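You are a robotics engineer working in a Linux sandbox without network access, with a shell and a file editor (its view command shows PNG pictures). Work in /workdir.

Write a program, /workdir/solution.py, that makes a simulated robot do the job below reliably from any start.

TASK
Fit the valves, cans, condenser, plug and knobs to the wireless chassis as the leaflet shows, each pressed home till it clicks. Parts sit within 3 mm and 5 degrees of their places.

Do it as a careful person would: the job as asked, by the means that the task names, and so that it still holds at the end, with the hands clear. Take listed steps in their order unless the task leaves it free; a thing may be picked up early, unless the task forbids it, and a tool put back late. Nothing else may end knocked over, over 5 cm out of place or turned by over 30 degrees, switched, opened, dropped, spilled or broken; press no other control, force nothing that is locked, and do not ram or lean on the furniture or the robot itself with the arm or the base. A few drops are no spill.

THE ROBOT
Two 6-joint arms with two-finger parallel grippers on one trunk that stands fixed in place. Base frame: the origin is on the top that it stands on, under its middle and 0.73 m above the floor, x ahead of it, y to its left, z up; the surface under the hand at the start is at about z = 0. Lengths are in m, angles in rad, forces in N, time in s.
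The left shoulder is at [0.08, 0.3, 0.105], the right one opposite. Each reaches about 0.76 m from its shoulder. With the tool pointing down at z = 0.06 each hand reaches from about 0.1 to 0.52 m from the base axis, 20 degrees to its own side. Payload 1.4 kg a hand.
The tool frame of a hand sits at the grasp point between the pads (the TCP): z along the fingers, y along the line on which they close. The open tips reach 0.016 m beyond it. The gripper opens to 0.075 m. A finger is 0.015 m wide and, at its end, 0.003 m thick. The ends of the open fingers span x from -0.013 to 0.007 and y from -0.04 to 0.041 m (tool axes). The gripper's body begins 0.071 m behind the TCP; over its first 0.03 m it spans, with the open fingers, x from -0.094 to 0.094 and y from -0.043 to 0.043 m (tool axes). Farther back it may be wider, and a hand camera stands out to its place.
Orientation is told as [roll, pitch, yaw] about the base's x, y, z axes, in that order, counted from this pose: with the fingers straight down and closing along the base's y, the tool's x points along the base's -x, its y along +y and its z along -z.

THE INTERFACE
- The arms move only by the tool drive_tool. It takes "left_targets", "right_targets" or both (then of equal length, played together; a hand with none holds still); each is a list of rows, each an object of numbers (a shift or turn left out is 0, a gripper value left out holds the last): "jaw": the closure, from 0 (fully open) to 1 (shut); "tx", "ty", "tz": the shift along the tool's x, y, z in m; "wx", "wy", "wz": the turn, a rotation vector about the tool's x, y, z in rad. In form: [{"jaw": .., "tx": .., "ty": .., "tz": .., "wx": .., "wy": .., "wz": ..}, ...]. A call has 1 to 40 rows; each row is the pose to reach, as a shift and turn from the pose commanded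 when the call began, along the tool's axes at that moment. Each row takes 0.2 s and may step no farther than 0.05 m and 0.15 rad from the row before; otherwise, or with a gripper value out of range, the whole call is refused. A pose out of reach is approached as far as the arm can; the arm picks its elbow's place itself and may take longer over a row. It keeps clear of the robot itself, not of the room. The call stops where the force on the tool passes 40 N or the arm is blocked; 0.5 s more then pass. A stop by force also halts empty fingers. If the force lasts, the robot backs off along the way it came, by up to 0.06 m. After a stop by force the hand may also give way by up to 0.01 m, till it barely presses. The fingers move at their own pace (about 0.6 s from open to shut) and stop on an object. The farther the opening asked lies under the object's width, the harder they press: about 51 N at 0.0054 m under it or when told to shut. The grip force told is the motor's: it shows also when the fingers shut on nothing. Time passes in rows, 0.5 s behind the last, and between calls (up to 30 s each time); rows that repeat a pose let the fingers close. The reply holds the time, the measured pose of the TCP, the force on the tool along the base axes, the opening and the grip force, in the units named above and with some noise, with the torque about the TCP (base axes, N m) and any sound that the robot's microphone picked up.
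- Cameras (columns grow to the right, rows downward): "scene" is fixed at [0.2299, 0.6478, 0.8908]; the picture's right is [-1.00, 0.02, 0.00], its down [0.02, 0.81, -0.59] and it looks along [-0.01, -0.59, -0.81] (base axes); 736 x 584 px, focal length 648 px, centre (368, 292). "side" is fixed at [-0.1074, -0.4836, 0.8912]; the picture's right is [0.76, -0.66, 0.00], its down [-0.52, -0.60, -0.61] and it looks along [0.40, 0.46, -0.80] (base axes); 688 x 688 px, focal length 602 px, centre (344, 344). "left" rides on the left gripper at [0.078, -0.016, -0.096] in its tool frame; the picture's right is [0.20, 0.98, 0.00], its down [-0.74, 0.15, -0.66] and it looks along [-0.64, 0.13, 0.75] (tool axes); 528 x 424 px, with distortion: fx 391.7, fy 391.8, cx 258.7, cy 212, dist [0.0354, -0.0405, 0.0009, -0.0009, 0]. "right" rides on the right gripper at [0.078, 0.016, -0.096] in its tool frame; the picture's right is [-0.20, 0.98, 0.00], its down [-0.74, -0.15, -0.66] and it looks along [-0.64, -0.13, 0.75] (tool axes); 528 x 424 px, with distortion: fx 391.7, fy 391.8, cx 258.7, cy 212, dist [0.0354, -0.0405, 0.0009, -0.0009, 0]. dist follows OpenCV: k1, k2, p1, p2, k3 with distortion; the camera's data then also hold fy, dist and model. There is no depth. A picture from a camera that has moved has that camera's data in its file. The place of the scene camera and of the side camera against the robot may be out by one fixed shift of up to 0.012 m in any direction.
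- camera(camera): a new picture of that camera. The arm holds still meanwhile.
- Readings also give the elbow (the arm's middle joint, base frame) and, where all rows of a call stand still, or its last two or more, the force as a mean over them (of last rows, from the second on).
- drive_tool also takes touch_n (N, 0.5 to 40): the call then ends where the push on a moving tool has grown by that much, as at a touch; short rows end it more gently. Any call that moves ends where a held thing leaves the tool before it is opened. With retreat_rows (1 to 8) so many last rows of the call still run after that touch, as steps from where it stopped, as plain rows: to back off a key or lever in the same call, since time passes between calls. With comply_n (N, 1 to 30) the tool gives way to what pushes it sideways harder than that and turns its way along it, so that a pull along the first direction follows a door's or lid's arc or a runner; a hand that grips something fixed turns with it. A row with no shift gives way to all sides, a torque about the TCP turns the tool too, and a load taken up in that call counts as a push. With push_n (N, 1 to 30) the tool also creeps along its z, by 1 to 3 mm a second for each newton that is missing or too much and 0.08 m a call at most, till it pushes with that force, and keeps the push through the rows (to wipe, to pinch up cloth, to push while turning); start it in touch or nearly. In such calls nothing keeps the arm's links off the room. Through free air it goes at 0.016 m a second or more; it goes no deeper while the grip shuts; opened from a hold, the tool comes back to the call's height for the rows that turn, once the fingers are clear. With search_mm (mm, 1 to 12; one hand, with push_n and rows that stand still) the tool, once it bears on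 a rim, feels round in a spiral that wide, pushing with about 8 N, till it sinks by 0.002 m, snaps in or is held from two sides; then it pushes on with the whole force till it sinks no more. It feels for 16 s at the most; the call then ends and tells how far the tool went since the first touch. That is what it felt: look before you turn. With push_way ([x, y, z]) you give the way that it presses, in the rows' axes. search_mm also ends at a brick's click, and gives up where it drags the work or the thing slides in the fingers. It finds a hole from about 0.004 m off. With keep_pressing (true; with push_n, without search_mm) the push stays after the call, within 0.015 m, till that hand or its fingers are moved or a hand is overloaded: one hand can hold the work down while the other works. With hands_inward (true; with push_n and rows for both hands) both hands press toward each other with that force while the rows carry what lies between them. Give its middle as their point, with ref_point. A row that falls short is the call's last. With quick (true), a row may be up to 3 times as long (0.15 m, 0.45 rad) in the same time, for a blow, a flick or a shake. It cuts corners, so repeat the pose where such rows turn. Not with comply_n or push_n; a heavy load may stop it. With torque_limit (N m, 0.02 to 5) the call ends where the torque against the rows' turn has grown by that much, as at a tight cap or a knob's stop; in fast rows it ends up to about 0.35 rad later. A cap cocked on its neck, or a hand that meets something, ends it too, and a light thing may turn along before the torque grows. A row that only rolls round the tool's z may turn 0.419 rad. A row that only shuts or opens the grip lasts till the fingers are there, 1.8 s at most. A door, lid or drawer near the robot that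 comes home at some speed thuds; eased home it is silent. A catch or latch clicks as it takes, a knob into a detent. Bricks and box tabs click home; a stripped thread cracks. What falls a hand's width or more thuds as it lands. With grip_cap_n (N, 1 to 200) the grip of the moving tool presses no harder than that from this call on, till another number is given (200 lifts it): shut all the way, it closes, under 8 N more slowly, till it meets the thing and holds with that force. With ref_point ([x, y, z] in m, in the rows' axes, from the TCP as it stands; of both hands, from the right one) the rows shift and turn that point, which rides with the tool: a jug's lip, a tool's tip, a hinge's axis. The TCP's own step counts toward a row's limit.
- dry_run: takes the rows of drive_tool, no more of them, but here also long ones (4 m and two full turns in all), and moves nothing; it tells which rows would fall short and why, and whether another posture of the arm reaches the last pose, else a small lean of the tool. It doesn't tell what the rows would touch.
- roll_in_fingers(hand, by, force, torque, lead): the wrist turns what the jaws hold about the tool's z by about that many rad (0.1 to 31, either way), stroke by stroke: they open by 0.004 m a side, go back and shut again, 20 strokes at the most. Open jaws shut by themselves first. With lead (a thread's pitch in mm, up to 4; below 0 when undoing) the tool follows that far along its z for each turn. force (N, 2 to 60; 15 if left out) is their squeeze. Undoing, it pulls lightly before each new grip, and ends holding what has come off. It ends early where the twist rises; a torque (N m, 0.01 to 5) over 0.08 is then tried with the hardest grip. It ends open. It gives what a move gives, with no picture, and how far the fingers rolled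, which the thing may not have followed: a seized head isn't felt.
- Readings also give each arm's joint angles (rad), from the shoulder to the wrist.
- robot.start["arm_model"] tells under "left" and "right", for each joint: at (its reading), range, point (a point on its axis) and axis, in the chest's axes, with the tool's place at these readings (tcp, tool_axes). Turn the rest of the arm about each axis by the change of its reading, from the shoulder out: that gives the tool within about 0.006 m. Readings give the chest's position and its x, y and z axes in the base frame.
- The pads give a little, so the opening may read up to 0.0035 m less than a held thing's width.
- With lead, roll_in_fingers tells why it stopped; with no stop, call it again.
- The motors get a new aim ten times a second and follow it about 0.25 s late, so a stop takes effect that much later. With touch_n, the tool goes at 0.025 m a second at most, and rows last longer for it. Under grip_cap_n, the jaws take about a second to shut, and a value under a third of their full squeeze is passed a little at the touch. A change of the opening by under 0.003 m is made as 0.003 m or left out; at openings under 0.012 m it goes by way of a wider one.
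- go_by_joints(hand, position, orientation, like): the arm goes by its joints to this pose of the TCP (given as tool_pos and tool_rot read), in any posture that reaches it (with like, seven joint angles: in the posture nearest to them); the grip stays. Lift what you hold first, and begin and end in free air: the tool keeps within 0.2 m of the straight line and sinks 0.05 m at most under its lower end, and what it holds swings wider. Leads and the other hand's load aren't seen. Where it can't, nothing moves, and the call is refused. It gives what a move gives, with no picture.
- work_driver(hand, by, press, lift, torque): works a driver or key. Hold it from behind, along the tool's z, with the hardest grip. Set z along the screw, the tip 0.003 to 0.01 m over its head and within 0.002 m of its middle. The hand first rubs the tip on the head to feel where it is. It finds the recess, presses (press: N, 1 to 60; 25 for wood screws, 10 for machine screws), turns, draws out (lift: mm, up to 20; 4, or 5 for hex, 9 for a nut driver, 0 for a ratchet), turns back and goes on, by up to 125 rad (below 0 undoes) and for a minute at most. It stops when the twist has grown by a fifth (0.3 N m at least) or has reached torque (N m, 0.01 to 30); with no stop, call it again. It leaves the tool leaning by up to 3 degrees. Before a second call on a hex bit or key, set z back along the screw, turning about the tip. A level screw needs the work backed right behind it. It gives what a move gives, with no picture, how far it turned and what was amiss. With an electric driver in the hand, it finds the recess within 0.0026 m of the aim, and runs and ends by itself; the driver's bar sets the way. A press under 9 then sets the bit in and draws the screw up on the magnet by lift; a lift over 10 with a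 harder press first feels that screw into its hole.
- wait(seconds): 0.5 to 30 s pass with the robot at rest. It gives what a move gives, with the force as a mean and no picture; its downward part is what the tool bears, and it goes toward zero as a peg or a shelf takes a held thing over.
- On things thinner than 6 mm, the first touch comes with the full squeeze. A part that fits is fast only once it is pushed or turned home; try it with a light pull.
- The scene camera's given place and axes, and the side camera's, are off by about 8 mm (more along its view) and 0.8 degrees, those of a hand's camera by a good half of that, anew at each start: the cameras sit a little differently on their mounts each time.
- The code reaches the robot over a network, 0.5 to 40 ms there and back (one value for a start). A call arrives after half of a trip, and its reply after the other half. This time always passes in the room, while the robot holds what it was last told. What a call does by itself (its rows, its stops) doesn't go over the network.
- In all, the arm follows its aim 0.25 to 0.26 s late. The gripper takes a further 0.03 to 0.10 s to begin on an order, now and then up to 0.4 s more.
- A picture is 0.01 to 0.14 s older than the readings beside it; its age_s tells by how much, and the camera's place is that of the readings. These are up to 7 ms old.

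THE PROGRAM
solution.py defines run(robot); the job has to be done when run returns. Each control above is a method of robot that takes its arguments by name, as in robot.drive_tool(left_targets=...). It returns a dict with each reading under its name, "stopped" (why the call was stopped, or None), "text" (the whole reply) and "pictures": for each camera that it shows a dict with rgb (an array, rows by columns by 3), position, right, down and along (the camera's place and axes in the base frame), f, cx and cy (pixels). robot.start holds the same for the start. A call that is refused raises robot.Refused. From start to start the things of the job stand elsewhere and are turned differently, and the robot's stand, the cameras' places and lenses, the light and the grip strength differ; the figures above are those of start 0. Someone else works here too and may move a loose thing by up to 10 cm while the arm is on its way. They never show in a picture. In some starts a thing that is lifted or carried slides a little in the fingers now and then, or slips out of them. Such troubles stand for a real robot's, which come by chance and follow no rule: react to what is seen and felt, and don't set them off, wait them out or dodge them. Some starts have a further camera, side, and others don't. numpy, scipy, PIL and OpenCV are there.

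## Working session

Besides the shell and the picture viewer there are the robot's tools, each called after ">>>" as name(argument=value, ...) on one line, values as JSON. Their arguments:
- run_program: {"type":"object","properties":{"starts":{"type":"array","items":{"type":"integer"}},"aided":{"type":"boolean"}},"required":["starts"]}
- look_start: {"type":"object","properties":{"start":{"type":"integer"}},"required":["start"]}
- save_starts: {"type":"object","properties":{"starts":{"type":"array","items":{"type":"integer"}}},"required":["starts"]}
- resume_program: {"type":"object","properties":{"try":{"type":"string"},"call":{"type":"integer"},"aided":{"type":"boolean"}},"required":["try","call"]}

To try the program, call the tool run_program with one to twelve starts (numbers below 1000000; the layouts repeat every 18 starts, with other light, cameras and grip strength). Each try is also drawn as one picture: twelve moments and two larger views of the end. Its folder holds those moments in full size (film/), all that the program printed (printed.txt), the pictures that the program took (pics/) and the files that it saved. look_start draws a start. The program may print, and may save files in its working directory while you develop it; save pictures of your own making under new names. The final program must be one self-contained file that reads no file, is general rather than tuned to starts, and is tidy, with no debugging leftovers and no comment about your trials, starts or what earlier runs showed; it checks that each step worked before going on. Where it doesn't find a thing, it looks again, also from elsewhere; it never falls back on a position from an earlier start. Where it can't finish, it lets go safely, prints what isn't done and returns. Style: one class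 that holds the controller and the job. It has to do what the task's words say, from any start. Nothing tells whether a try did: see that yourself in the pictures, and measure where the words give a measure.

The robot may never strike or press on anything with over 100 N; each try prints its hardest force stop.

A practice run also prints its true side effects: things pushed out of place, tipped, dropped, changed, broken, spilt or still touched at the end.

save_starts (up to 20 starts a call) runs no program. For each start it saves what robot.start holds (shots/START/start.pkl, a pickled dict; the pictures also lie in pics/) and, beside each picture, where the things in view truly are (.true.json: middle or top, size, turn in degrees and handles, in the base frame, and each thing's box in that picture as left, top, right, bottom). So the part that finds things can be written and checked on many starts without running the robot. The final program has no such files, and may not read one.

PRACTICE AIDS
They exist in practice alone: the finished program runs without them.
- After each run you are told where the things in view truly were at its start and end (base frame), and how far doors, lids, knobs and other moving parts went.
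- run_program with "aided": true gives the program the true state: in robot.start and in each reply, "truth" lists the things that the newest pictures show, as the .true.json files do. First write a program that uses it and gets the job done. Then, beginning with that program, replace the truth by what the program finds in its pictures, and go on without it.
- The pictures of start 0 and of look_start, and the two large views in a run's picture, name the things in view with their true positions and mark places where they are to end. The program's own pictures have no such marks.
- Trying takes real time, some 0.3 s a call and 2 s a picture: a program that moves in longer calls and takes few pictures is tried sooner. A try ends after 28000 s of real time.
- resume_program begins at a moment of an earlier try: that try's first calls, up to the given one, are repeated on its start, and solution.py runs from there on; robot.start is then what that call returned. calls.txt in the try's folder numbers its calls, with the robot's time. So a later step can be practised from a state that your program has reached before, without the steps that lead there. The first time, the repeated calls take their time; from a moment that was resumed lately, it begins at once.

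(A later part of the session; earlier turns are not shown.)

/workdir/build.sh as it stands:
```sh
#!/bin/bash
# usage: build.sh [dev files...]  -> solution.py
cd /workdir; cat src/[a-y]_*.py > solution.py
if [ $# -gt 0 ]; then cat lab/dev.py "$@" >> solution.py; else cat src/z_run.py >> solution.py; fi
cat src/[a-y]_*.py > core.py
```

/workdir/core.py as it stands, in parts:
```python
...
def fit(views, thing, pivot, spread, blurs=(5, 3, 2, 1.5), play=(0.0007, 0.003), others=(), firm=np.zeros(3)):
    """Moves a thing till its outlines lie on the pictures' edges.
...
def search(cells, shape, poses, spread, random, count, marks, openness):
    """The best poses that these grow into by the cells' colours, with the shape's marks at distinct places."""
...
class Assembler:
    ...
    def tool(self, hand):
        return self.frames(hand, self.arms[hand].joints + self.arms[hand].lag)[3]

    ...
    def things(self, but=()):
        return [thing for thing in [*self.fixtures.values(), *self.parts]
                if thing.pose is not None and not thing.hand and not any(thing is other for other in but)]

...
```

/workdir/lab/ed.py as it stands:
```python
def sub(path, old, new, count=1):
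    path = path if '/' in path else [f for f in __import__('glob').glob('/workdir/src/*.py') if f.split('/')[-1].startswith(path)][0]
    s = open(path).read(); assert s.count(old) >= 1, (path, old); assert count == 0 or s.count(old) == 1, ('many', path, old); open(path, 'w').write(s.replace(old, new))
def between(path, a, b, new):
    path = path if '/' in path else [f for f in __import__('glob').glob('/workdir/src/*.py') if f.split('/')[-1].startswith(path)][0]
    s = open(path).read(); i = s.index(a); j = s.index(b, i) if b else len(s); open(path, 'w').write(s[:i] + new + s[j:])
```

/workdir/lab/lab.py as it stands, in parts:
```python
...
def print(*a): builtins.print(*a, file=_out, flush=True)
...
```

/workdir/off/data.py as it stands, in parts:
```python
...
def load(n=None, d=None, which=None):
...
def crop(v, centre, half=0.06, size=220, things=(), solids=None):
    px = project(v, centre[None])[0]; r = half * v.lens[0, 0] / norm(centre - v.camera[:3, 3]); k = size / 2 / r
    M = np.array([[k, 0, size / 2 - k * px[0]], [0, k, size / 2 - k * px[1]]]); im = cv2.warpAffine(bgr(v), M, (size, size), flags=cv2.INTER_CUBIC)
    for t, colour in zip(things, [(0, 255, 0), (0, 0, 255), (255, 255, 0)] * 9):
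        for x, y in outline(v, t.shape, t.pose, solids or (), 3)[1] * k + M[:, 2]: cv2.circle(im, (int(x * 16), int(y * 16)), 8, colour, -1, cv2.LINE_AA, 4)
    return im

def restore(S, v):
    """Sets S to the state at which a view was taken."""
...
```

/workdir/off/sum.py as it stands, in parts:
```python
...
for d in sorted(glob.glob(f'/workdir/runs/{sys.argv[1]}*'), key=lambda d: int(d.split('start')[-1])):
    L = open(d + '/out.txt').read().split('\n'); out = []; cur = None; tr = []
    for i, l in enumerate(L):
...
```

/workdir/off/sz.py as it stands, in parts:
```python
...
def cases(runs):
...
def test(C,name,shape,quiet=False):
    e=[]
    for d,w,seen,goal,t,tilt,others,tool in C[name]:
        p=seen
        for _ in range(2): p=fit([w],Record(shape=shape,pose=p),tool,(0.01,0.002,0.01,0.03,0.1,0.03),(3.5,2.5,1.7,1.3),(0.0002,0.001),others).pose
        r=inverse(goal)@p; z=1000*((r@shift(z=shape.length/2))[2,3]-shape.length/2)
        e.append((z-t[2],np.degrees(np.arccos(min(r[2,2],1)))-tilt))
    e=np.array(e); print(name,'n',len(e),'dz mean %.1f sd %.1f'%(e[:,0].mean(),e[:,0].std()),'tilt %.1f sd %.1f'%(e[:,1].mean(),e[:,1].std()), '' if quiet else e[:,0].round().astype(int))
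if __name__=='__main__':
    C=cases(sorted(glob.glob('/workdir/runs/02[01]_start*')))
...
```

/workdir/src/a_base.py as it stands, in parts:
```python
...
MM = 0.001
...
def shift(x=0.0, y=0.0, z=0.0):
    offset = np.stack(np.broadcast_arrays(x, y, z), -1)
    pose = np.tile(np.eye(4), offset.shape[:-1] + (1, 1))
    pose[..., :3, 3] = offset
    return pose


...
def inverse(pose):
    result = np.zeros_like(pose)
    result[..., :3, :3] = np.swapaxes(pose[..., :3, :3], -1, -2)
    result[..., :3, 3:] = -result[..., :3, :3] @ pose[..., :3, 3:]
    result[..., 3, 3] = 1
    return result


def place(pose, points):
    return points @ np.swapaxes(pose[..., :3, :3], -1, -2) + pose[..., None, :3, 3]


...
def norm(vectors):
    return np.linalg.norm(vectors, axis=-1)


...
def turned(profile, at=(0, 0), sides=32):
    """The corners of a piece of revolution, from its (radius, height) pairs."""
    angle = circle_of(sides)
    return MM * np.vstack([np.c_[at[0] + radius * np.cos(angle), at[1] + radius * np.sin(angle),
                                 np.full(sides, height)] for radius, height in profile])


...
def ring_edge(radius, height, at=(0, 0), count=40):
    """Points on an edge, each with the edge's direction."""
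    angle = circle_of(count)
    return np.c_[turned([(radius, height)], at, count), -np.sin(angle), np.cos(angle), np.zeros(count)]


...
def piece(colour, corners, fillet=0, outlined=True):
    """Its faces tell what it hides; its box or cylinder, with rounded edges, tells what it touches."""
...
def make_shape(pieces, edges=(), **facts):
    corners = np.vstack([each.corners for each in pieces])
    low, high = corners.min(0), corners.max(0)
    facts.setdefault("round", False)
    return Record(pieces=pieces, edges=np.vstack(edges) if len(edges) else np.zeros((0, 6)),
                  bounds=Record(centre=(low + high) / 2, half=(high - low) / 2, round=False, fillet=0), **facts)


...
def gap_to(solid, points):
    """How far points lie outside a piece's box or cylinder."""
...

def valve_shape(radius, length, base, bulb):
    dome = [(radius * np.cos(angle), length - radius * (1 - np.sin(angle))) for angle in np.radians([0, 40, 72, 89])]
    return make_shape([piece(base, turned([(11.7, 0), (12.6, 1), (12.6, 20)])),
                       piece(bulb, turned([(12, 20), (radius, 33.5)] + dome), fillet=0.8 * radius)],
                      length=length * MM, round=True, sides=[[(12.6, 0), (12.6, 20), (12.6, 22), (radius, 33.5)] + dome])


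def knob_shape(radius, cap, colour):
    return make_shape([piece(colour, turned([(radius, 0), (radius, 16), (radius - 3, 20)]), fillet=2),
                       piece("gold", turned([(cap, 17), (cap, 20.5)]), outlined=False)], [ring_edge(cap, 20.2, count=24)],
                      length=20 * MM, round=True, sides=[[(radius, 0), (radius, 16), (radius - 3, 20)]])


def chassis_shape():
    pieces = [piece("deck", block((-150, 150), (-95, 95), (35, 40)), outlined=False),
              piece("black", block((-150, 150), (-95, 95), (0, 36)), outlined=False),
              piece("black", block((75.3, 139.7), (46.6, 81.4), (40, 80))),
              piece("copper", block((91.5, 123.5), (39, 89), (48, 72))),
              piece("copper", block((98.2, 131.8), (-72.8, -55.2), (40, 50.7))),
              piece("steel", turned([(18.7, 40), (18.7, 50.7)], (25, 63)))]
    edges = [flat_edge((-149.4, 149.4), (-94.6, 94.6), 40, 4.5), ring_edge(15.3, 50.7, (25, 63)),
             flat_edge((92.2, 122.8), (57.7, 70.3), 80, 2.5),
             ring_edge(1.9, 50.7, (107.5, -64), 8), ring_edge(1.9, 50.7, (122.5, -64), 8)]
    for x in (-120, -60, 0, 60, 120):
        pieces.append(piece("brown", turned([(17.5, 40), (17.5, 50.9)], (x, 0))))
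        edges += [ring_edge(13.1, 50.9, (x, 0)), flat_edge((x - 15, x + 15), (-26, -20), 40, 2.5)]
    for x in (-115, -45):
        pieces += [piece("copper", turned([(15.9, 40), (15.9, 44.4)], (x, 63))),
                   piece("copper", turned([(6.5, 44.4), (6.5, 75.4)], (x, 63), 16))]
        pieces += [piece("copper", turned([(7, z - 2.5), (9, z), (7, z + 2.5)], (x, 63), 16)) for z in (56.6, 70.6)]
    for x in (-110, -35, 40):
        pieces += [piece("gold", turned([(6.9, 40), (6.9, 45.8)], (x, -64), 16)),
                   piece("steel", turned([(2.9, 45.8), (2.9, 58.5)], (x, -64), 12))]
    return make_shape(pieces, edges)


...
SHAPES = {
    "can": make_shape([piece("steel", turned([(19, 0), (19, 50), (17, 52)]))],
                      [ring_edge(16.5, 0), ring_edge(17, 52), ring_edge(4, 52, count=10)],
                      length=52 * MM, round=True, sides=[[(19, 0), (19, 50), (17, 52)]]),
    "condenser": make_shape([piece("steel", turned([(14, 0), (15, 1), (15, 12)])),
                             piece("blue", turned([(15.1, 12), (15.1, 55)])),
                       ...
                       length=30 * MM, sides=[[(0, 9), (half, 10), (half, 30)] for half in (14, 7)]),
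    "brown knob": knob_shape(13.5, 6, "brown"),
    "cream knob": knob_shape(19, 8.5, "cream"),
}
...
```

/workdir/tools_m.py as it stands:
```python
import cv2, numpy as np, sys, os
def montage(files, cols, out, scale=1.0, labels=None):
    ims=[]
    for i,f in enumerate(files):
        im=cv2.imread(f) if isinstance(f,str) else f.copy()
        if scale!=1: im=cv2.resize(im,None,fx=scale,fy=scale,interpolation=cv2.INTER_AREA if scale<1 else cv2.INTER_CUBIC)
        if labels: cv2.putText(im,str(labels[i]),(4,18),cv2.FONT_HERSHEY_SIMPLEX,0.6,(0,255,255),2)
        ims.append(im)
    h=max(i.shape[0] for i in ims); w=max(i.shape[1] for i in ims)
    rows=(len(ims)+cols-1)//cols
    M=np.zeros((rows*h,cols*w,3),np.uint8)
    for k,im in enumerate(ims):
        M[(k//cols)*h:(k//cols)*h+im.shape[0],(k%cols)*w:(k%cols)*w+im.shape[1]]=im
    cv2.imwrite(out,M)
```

View /workdir/tmp/m.png

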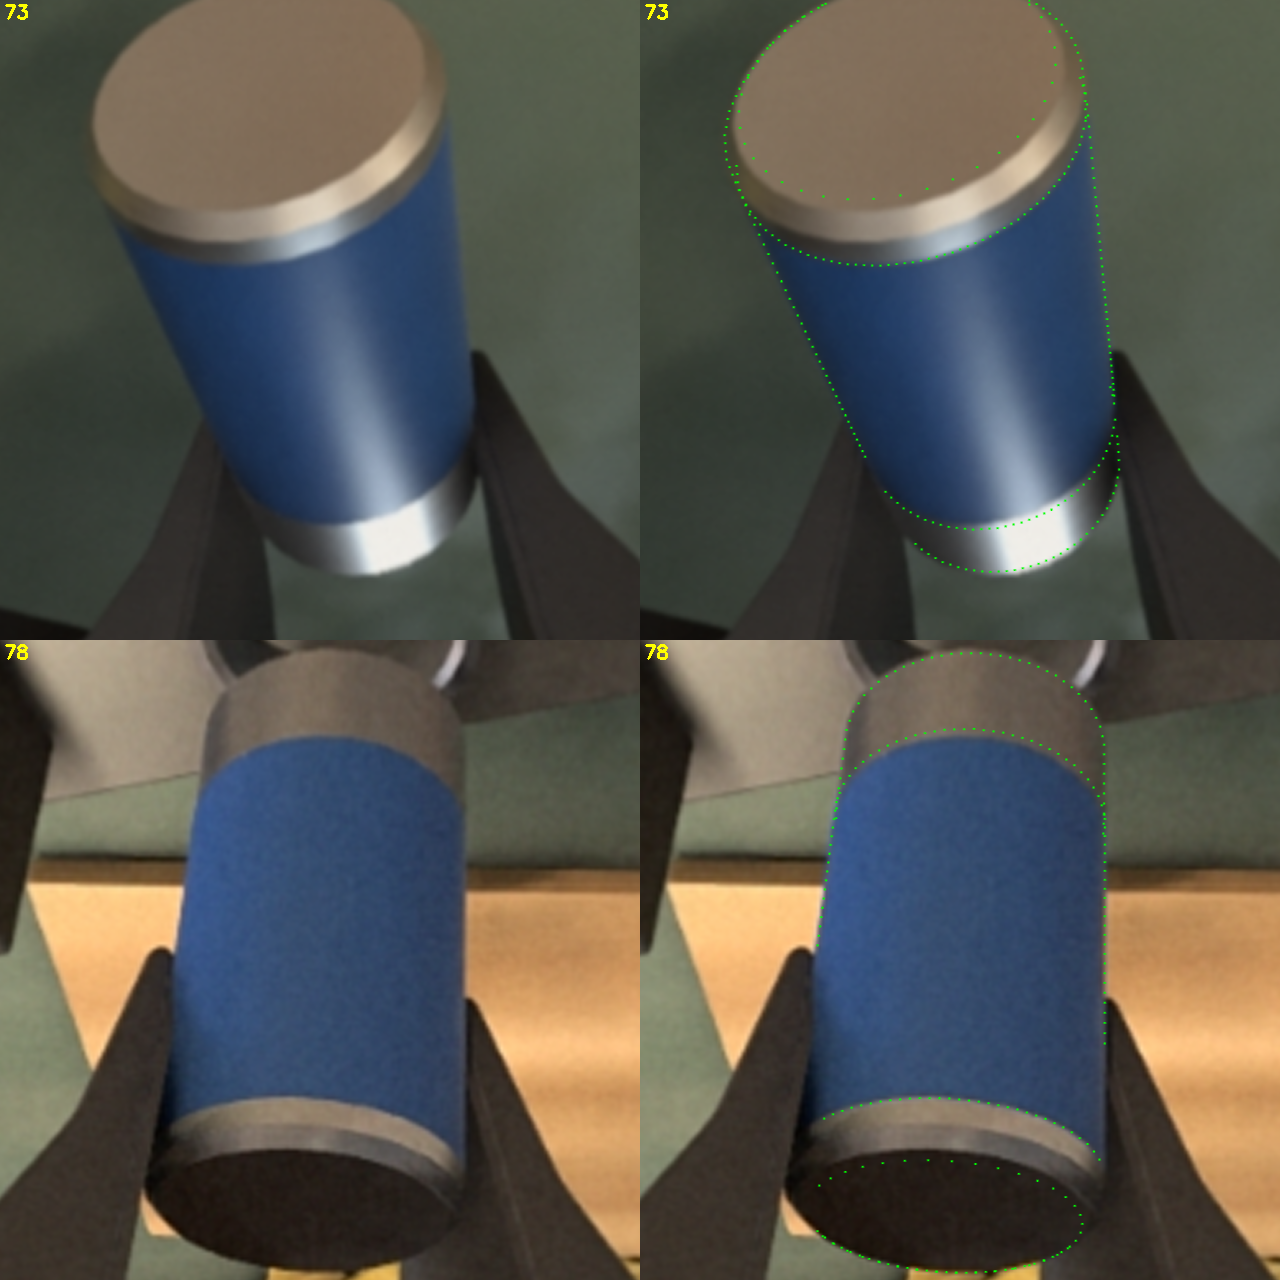

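```bash
cd /workdir/off; cat > shp.py <<'E'
from data import *
import collections
def collect(runs, least=0.84):
    import re
    out=collections.defaultdict(list)
    for d in runs:
        L=open(d+'/out.txt').read().split('\n'); got={}
        for l in L:
            s=re.search(r'see v(\d+) (.*?) rating (\S+) n (\d+).*tilt (\S+) \(.T., \[.*\], (\d+)',l)
            if s and int(s.group(1)) not in got: got[int(s.group(1))]=(s.group(2),float(s.group(3)),float(s.group(5)),int(s.group(6)))
        by=collections.defaultdict(list)
        for k,g in got.items(): by[g[0]].append(k)
        ks=[k for v in by.values() for k in v[::max(1,len(v)//7)]]
        S,V=load(d=d,which=ks)
        for w in V:
            restore(S,w); name=got[w.index][0]
            if 'seen' not in w.rec: continue
            seen=w.rec['seen'][0][2]; w.likeness=np.float16(w.likeness)
            me=min((p for p in S.parts if p.name==name and p.pose is not None),key=lambda p:norm(p.pose[:3,3]-seen[:3,3]))
            others=[Record(shape=t.shape,pose=w.rec.get('chassis',t.pose) if t is S.chassis else t.pose) for t in S.things(but=[me])]
            near=[o for o in others if gap_to(o.shape.bounds,place(inverse(o.pose),seen[None,:3,3]))[0]<0.15]
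            w.rec=None
            out[name].append(Record(tag=d.split('/')[-1][:3]+'_'+d.split('start')[-1]+'v%d'%w.index,view=w,seen=seen,others=near,tool=S.tool(w.hand),held=me.hand==w.hand,rating=got[w.index][1],tilt=got[w.index][2],true_tilt=got[w.index][3]))
    return out
if __name__=='__main__':
    C=collect(sorted(glob.glob('/workdir/runs/02[013]_start*')))
    for name in C:
        print(name,len(C[name])); pickle.dump(C[name],open('/workdir/tmp/shp_%s.pkl'%name.replace(' ','_'),'wb'))
E
time OMP_NUM_THREADS=1 python3 shp.py; du -sh /workdir/tmp
```

```text
plug 128
red valve 38
condenser 20
brown knob 29
fat glass valve 11
can 20
slim glass valve 11
cream knob 18
1.2G	/workdir/tmp
real	0m27.108s
user	0m23.787s
sys	0m3.539s
```

```bash
cd /workdir/off; cat > shf.py <<'E'
from data import *
def get(name): return pickle.load(open('/workdir/tmp/shp_%s.pkl'%name.replace(' ','_'),'rb'))
def refit(c,shape,pose,blurs=(2.5,1.7,1.2,0.8)):
    m=pose@shift(z=shape.length/2)
    return fit([c.view],Record(shape=shape,pose=pose),m,(0.004,0.004,0.004,0.06,0.06,1e-4 if shape.round else 0.06),blurs,(0.00002,0.0001),c.others)
def score(C,shape,keep=False):
    s=[]
    for c in C:
        f=refit(c,shape,c.seen,(1.5,1.0,0.7,0.7)); s.append(f.match)
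        if keep: c.seen=f.pose
    return np.mean(s)
def optimise(C,make,p,steps=(0.5,0.25,0.12),rounds=2):
    p=dict(p)
    for c in C: c.seen=refit(c,make(**p),c.seen,(4,3,2.5,1.7,1.2)).pose
    best=score(C,make(**p),True); print('start %.4f'%best,flush=True)
    for step in steps:
        for _ in range(rounds):
            moved=False
            for k in p:
                for sg in (1,-1):
                    n=0
                    while n<5:
                        q=dict(p); q[k]=round(q[k]+sg*step,2); s=score(C,make(**q))
                        if s>best+2e-4: p,best,moved=q,s,True; n+=1
                        else: break
                    if n: break
            best=score(C,make(**p),True)
            print(step,'%.4f'%best,p,flush=True)
            if not moved: break
    return p
def sheet(C,shape,cols=4,size=400):
    montage([crop(c.view,(c.seen@shift(z=shape.length/2))[:3,3],0.008+shape.length/2,size,[Record(shape=shape,pose=c.seen)]) for c in C],cols,'/workdir/tmp/m.png',1,[c.tag for c in C])
E
cat > shf1.py <<'E'
from shf import *
C=[c for c in get('condenser') if abs(c.tilt-c.true_tilt)<2.5 and c.rating>0.85]; print(len(C))
def make(z0,z1,zc,rt,rb,bot):
    return make_shape([piece("steel", turned([(15-bot, 0), (15, bot+0.01), (15, z0)])), piece("blue", turned([(rb, z0), (rb, z1)])),
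                             piece("steel", turned([(15, z1), (15, zc), (rt, 60)]))], [ring_edge(rt, 60,count=80),ring_edge(15,zc,count=80)], length=60 * MM, round=True)
p=optimise(C,make,dict(z0=12.5,z1=55,zc=58.3,rt=13.7,rb=15.1,bot=0.25))
sheet(C[:12],make(**p))
E
time OMP_NUM_THREADS=1 python3 shf1.py
```

```text
12
start 0.8447
0.5 0.9062 {'z0': 13.0, 'z1': 55.5, 'zc': 58.3, 'rt': 13.7, 'rb': 15.1, 'bot': 0.25}
0.5 0.9115 {'z0': 13.5, 'z1': 55.5, 'zc': 58.3, 'rt': 13.7, 'rb': 15.1, 'bot': 0.75}
0.25 0.9165 {'z0': 13.75, 'z1': 55.75, 'zc': 58.3, 'rt': 13.7, 'rb': 15.1, 'bot': 1.0}
0.25 0.9165 {'z0': 13.75, 'z1': 55.75, 'zc': 58.3, 'rt': 13.7, 'rb': 15.1, 'bot': 1.0}
0.12 0.9174 {'z0': 13.75, 'z1': 55.63, 'zc': 58.18, 'rt': 13.7, 'rb': 15.1, 'bot': 1.0}
0.12 0.9174 {'z0': 13.75, 'z1': 55.63, 'zc': 58.18, 'rt': 13.7, 'rb': 15.1, 'bot': 1.0}
real	0m11.035s
user	0m10.907s
sys	0m0.117s
```

View /workdir/tmp/m.png

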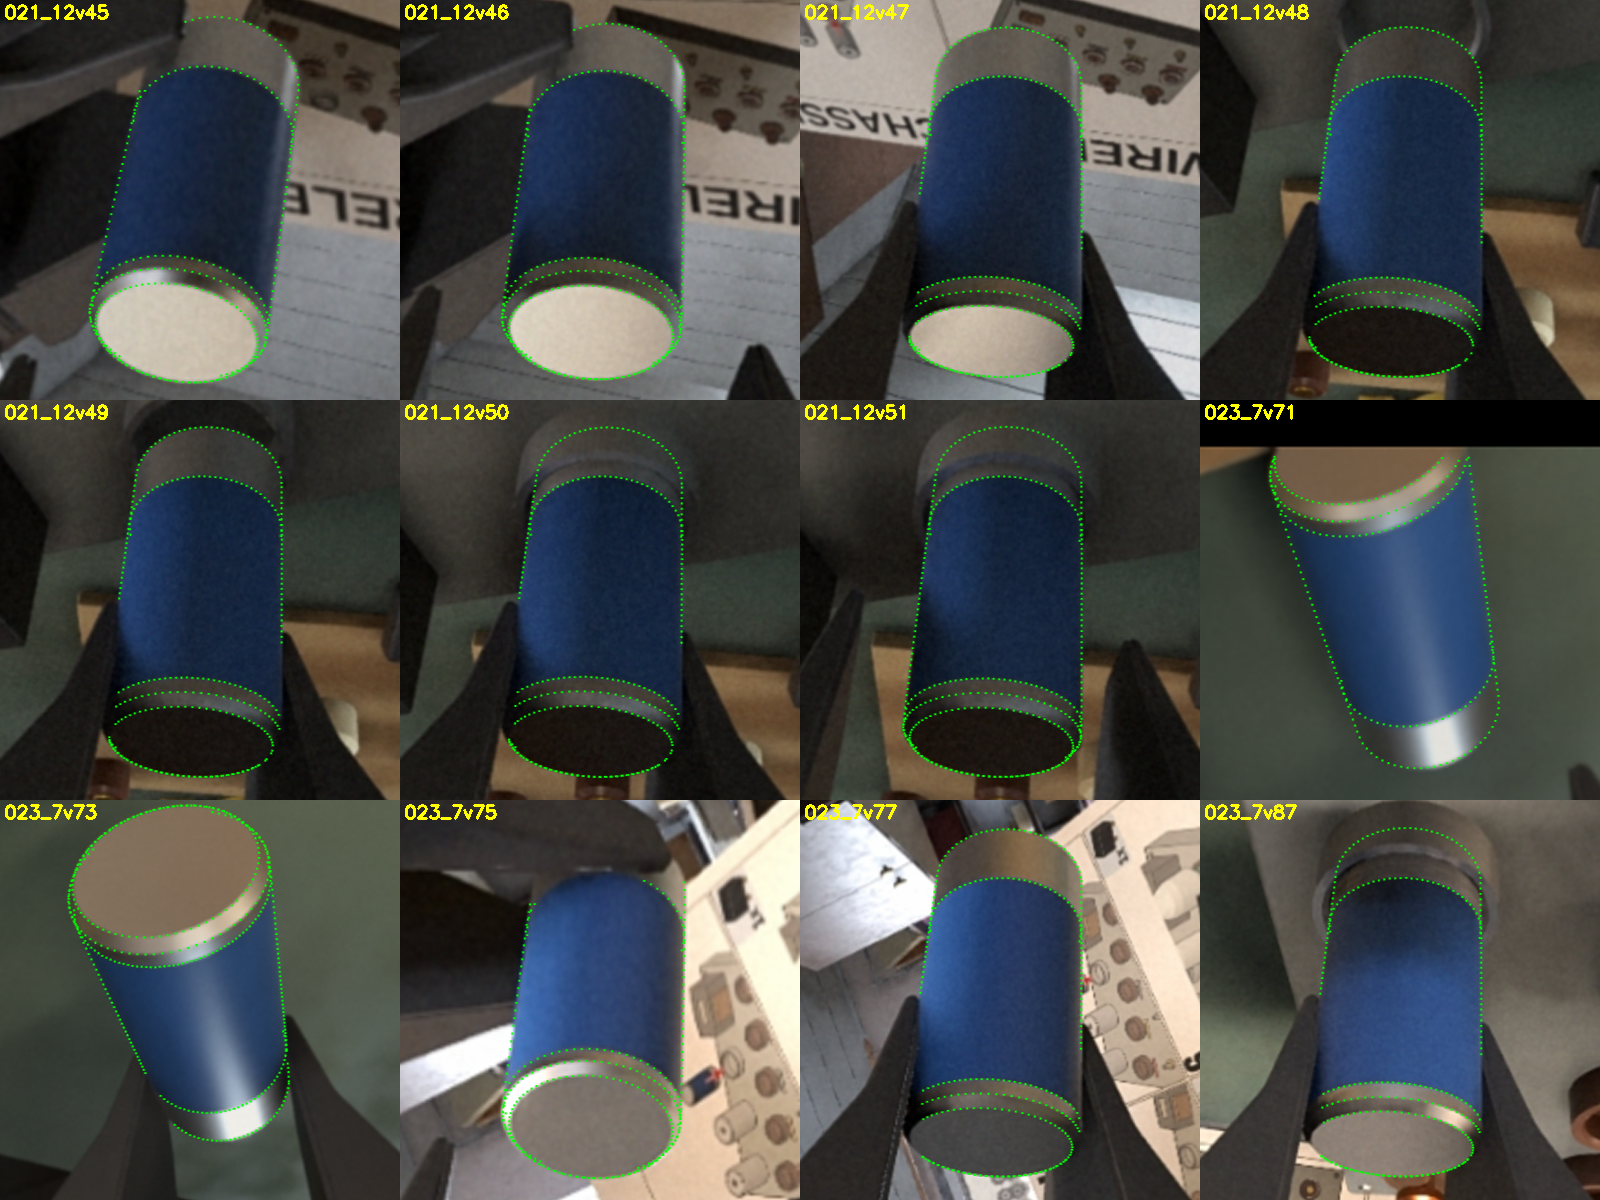

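```bash
cd /workdir/off; cat > shf2.py <<'E'
from shf import *
ims=[];tags=[]
for name,n in (('can',4),('red valve',2),('fat glass valve',1),('slim glass valve',1),('brown knob',2),('cream knob',2)):
    C=[c for c in get(name) if c.held]; C=C[::max(1,len(C)//n)][:n]
    for c in C:
        sh=SHAPES[name]; ims.append(crop(c.view,(c.seen@shift(z=sh.length/2))[:3,3],0.008+sh.length/2,440,[Record(shape=sh,pose=refit(c,sh,c.seen).pose)])); tags.append(c.tag)
montage(ims,4,'/workdir/tmp/m.png',1,tags)
E
OMP_NUM_THREADS=1 python3 shf2.py
```

```text
(no output)
```

View /workdir/tmp/m.png

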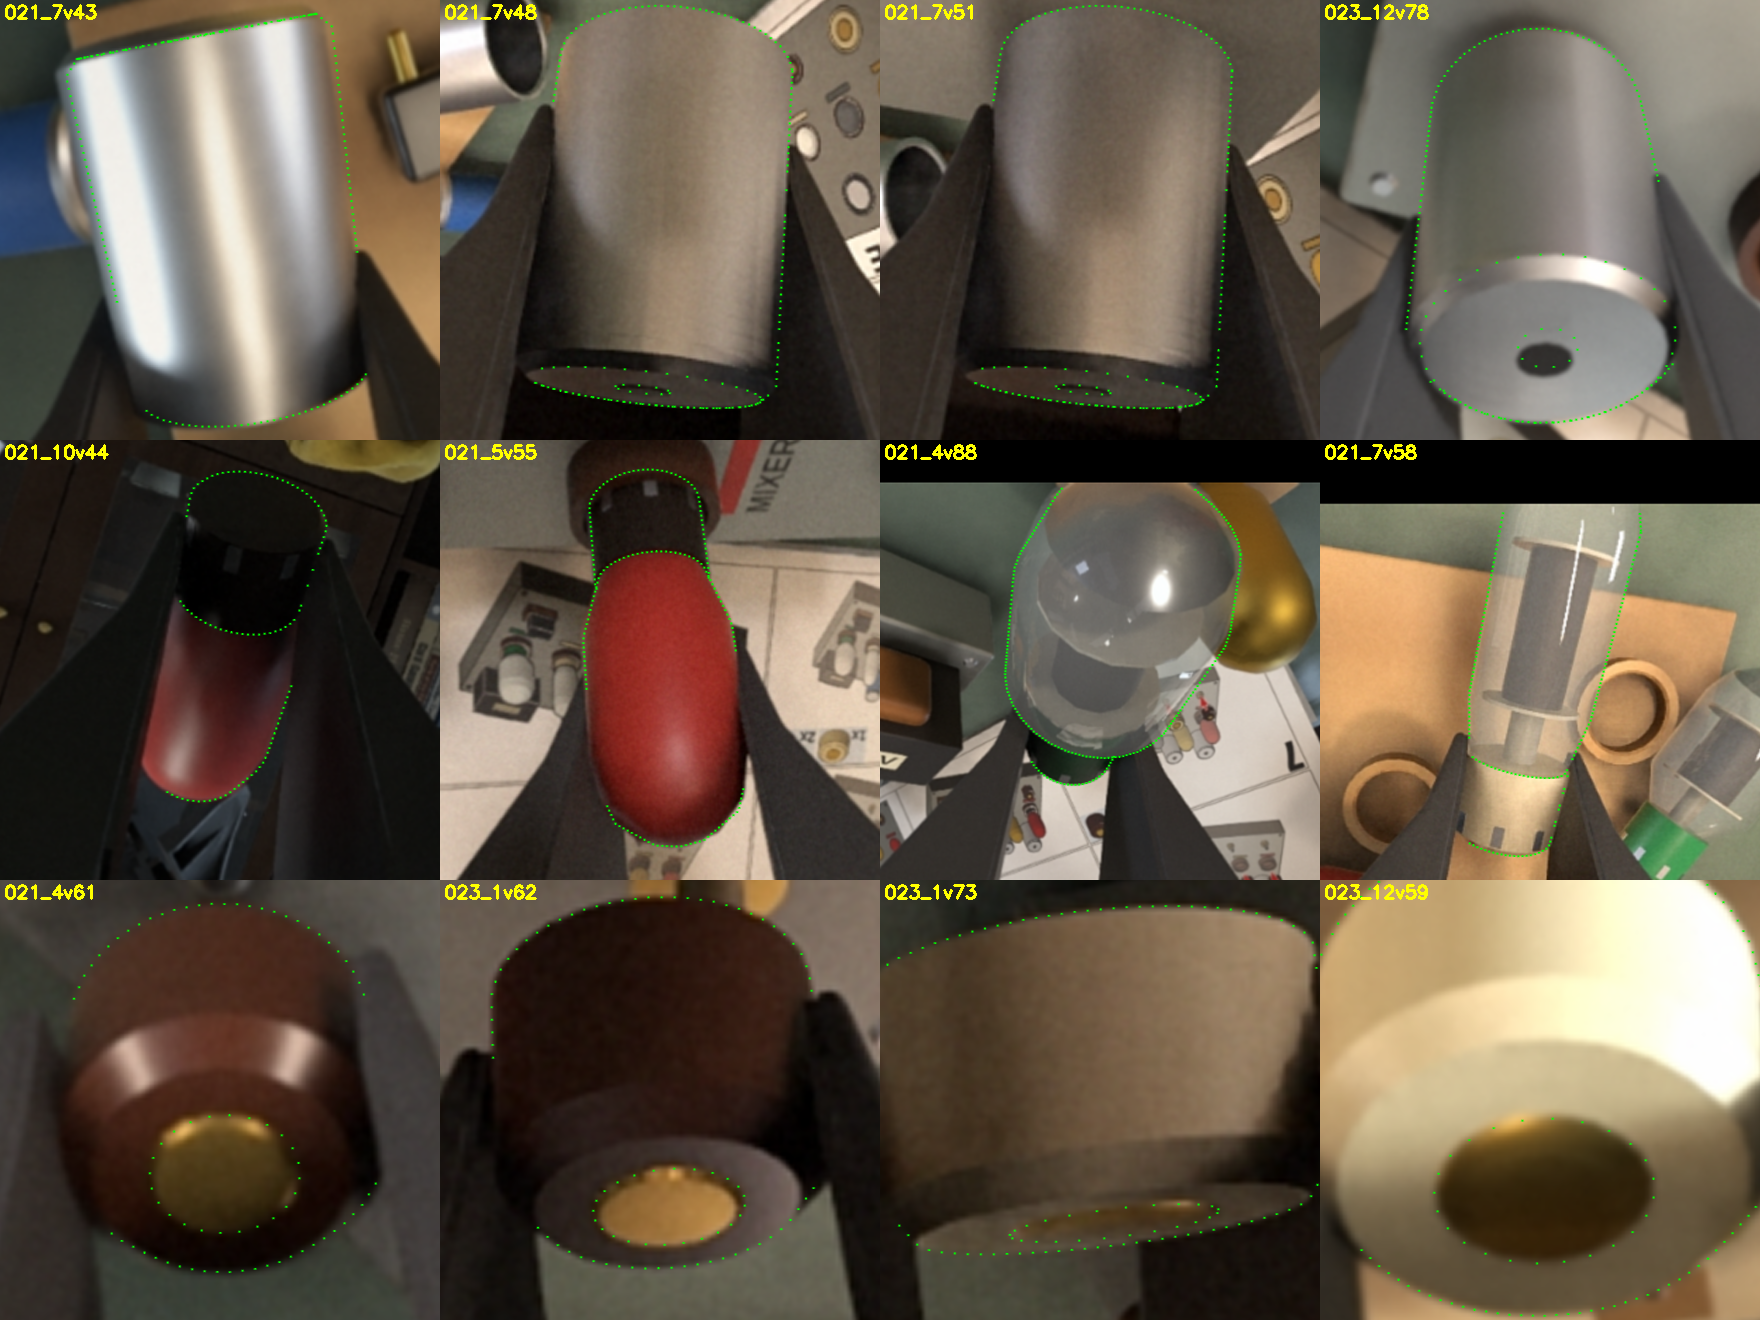

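```bash
cd /workdir/off; cat > shf3.py <<'E'
from shf import *
w=sys.argv[1]
if w=='can':
    C=[c for c in get('can') if abs(c.tilt-c.true_tilt)<2.5 and c.rating>0.8]; print(len(C))
    def make(zc,rt,dot,ri):
        return make_shape([piece("steel", turned([(19, 0), (19, zc), (rt, 52)]))],[ring_edge(ri, 0,count=80), ring_edge(rt, 52,count=80),ring_edge(19,zc,count=80), ring_edge(dot, 52, count=20)], length=52 * MM, round=True)
    p=optimise(C,make,dict(zc=49.5,rt=17,dot=4,ri=16.5))
elif 'knob' in w:
    C=[c for c in get(w) if abs(c.tilt-c.true_tilt)<3.5 and c.rating>0.8]; print(len(C)); R=13.5 if 'brown' in w else 19
    def make(zc,rt,cap,top,L,bot):
        return make_shape([piece('brown', turned([(R-bot,0),(R,bot+0.01),(R,zc),(rt,L)]), fillet=2), piece("gold", turned([(cap, 17), (cap, top)]), outlined=False)], [ring_edge(cap, top, count=30),ring_edge(R,zc,count=60),ring_edge(rt,L,count=60)],length=20*MM,round=True)
    p=optimise(C,make,dict(zc=16,rt=R-3,cap=6 if R<15 else 8.5,top=20.2,L=19.5,bot=0.25))
else:
    C=[c for c in get(w) if abs(c.tilt-c.true_tilt)<2.5 and c.rating>0.8]; print(len(C)); L=SHAPES[w].length/MM; R=SHAPES[w].sides[0][3][0]
    def make(rb,bot,zb,rn,zs,dh,R):
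        dome = [(R * np.cos(angle), L - dh * (1 - np.sin(angle))) for angle in np.radians([0, 25,50, 72, 89])]
        return make_shape([piece('black', turned([(rb-bot, 0), (rb, bot+0.01), (rb, zb)])), piece('red', turned([(rn, zb), (R, zs)] + dome))],length=L * MM, round=True)
    p=optimise(C,make,dict(rb=12.6,bot=0.9,zb=20,rn=12,zs=33.5,dh=R,R=R))
sheet(C[::max(1,len(C)//12)][:12],make(**p))
E
export OMP_NUM_THREADS=1; for w in can "brown knob" "cream knob" "red valve" "fat glass valve" "slim glass valve"; do echo $w; python3 shf3.py "$w" | sed -n '1,2p;$p'; cp ../tmp/m.png "../tmp/m_${w// /_}.png"; done
```

```text
can
13
start 0.8499
0.12 0.8839 {'zc': 50.0, 'rt': 17, 'dot': 3.87, 'ri': 15.88}
brown knob
28
start 0.8385
0.12 0.8790 {'zc': 16.25, 'rt': 10.5, 'cap': 5.5, 'top': 20.2, 'L': 19.5, 'bot': 0.0}
cream knob
18
start 0.7981
0.12 0.8961 {'zc': 16.87, 'rt': 16, 'cap': 8.37, 'top': 19.95, 'L': 20.0, 'bot': 0.0}
red valve
37
start 0.8671
0.12 0.8970 {'rb': 12.85, 'bot': 1.77, 'zb': 20.0, 'rn': 12, 'zs': 32.5, 'dh': 17.75, 'R': 16}
fat glass valve
11
start 0.7831
0.12 0.8411 {'rb': 12.85, 'bot': 2.4, 'zb': 20.25, 'rn': 12, 'zs': 31.75, 'dh': 18.75, 'R': 20}
slim glass valve
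11
start 0.7763
0.12 0.8095 {'rb': 13.22, 'bot': 1.01, 'zb': 20, 'rn': 12, 'zs': 31.88, 'dh': 14.0, 'R': 14.5}
```

View /workdir/tmp/m_red_valve.png

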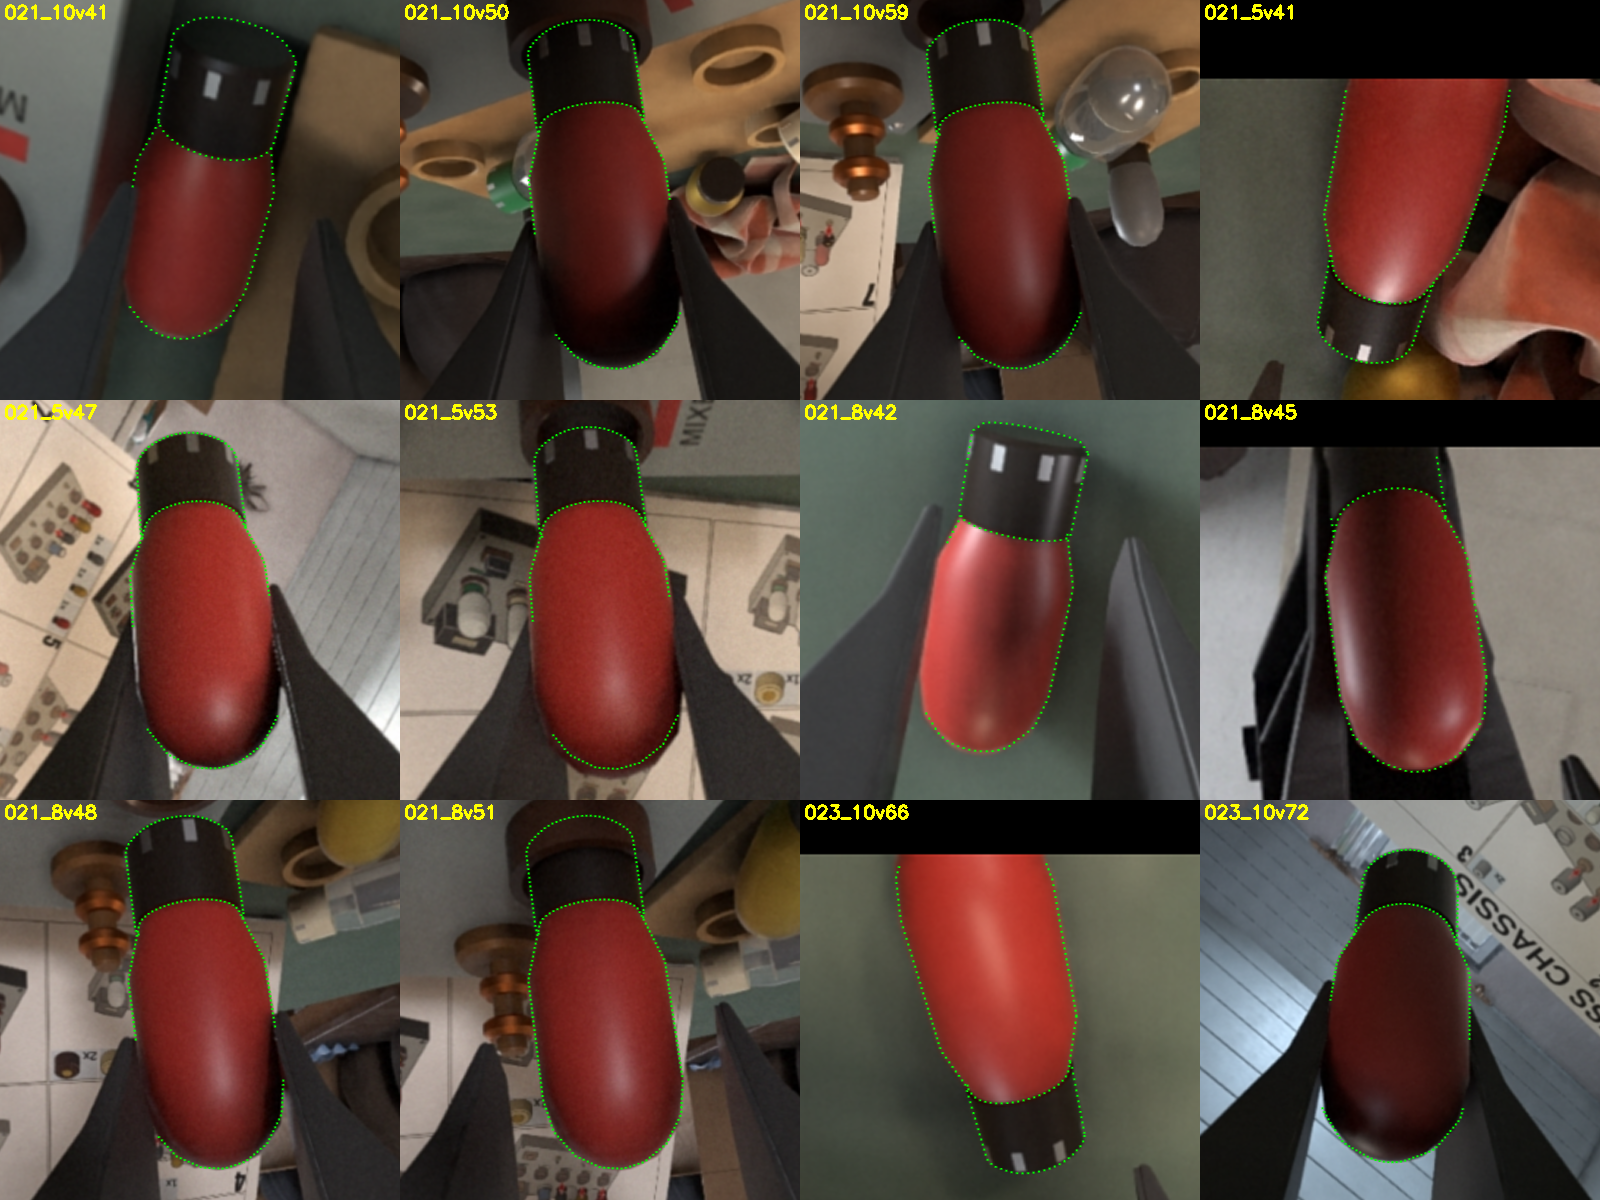

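View /workdir/tmp/m_fat_glass_valve.png

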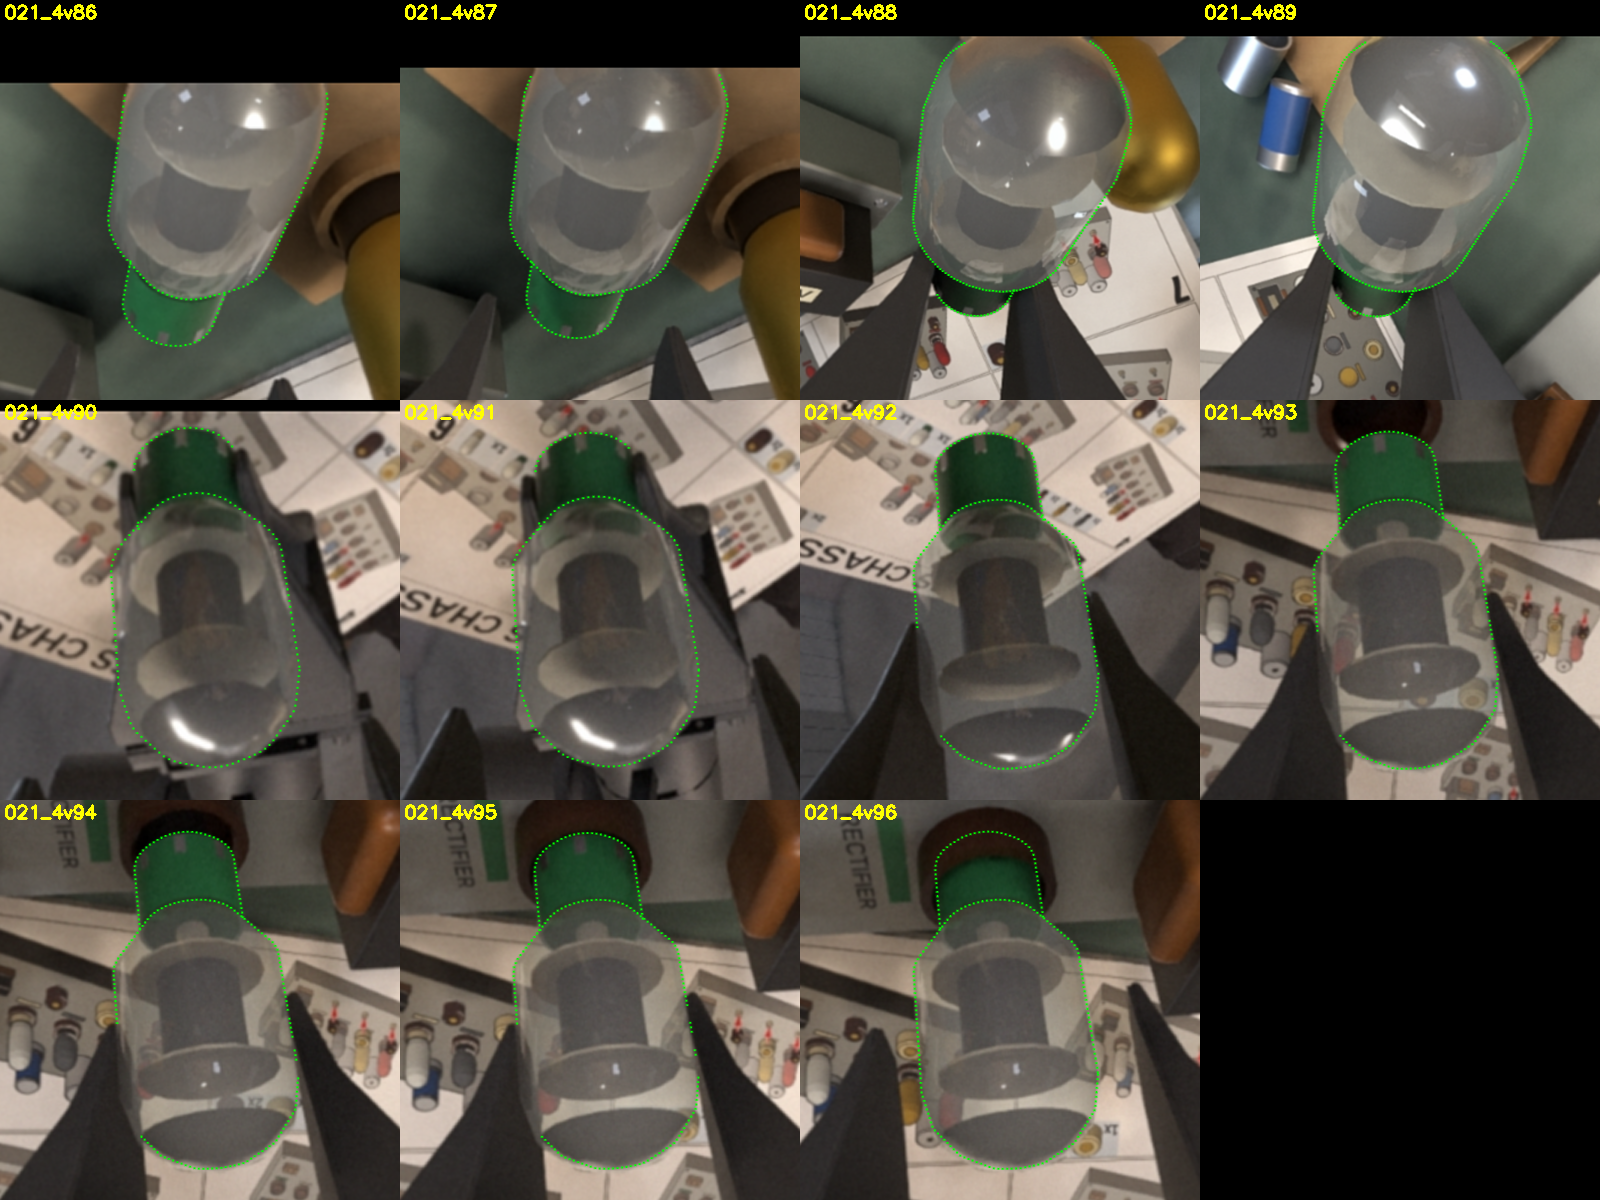

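```bash
cd /workdir; cp -r src tmp/src_v3; cat > /tmp/e.py <<'E'
import sys; sys.path.insert(0,'/workdir/lab'); from ed import *
between('a_','def valve_shape','def chassis_shape','''def valve_shape(radius, length, base, bulb):
    dome = [(radius * np.cos(angle), length - radius * (1 - np.sin(angle))) for angle in np.radians([0, 40, 72, 89])]
    return make_shape([piece(base, turned([(11.2, 0), (12.9, 1.7), (12.9, 20)])),
                       piece(bulb, turned([(12, 20), (radius, 32.2)] + dome), fillet=0.8 * radius)],
                      length=length * MM, round=True, sides=[[(12.9, 0), (12.9, 20), (12.9, 22), (radius, 32.2)] + dome])


def knob_shape(radius, cap, colour):
    side = [(radius, 0), (radius, 16.6), (radius - 3, 19.8)]
    return make_shape([piece(colour, turned(side), fillet=2), piece("gold", turned([(cap, 17), (cap, 20.3)]), outlined=False)],
                      [ring_edge(cap, 20.1, count=24), ring_edge(*side[1]), ring_edge(*side[2])],
                      length=20 * MM, round=True, sides=[side])


''')
sub('a_','''[ring_edge(16.5, 0), ring_edge(17, 52), ring_edge(4, 52, count=10)],''','''[ring_edge(16.2, 0), ring_edge(19, 50, count=80), ring_edge(17, 52, count=80), ring_edge(3.9, 52, count=20)],''')
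between('a_','    "condenser": make_shape','    "red valve"','''    "condenser": make_shape([piece("steel", turned([(14, 0), (15, 1), (15, 13.8)])),
                             piece("blue", turned([(15.1, 13.8), (15.1, 55.7)])),
                             piece("steel", turned([(15, 55.7), (15, 58.3), (13.6, 60)]))],
                            [ring_edge(15, 58.3, count=64), ring_edge(13.6, 60, count=64)],
                            length=60 * MM, round=True, sides=[[(15, 0), (15, 58.3), (13.6, 60)]]),
''')
sub('a_','knob_shape(13.5, 6, "brown")','knob_shape(13.5, 5.7, "brown")')
sub('a_','knob_shape(19, 8.5, "cream")','knob_shape(19, 8.4, "cream")')
E
cat lab/ed.py; python3 /tmp/e.py; ./build.sh lab/j1.py; cd off; cat > sz3.py <<'E'
from sz import *
C=cases(sorted(glob.glob('/workdir/runs/02[013]_start*')))
for name in C: test(C,name,SHAPES[name])
E
OMP_NUM_THREADS=1 python3 sz3.py
```

```text
def sub(path, old, new, count=1):
    path = path if '/' in path else [f for f in __import__('glob').glob('/workdir/src/*.py') if f.split('/')[-1].startswith(path)][0]
    s = open(path).read(); assert s.count(old) >= 1, (path, old); assert count == 0 or s.count(old) == 1, ('many', path, old); open(path, 'w').write(s.replace(old, new))
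def between(path, a, b, new):
    path = path if '/' in path else [f for f in __import__('glob').glob('/workdir/src/*.py') if f.split('/')[-1].startswith(path)][0]
    s = open(path).read(); i = s.index(a); j = s.index(b, i) if b else len(s); open(path, 'w').write(s[:i] + new + s[j:])
plug n 55 dz mean -1.1 sd 1.9 tilt 0.5 sd 1.2 [ -1   0   0  -2  -2  -1  -1   0  -2  -1  -1  -2  -1  -1  -1  -1  -1   0  -1   0  -1   0  -1  -1   0   1   0   0   0  -1 -10   0  -1  -1   0  -6  -1  -7  -7  -2   0   0   0   0  -1  -1  -1   0  -1   0  -1   0  -1   0
   0]
red valve n 15 dz mean -0.9 sd 1.4 tilt 0.8 sd 2.3 [-1  0  0  0 -4 -3 -3 -1 -1  0  0  0  0  0  0]
condenser n 7 dz mean -0.4 sd 0.3 tilt -2.3 sd 2.9 [ 0 -1  0  0 -1  0 -1]
brown knob n 12 dz mean -0.4 sd 0.9 tilt -0.2 sd 0.8 [-1  0  0 -1  1  1  1  1 -2 -2 -1 -1]
fat glass valve n 3 dz mean -0.5 sd 0.8 tilt 0.9 sd 0.4 [-1  1 -1]
can n 8 dz mean 0.6 sd 0.9 tilt -1.4 sd 1.9 [ 0 -1  1  0 -1  1  2  1]
slim glass valve n 3 dz mean -0.8 sd 0.3 tilt 1.2 sd 0.4 [-1  0 -1]
cream knob n 8 dz mean 0.5 sd 0.2 tilt -0.2 sd 0.5 [0 1 1 1 1 0 1 0]
```

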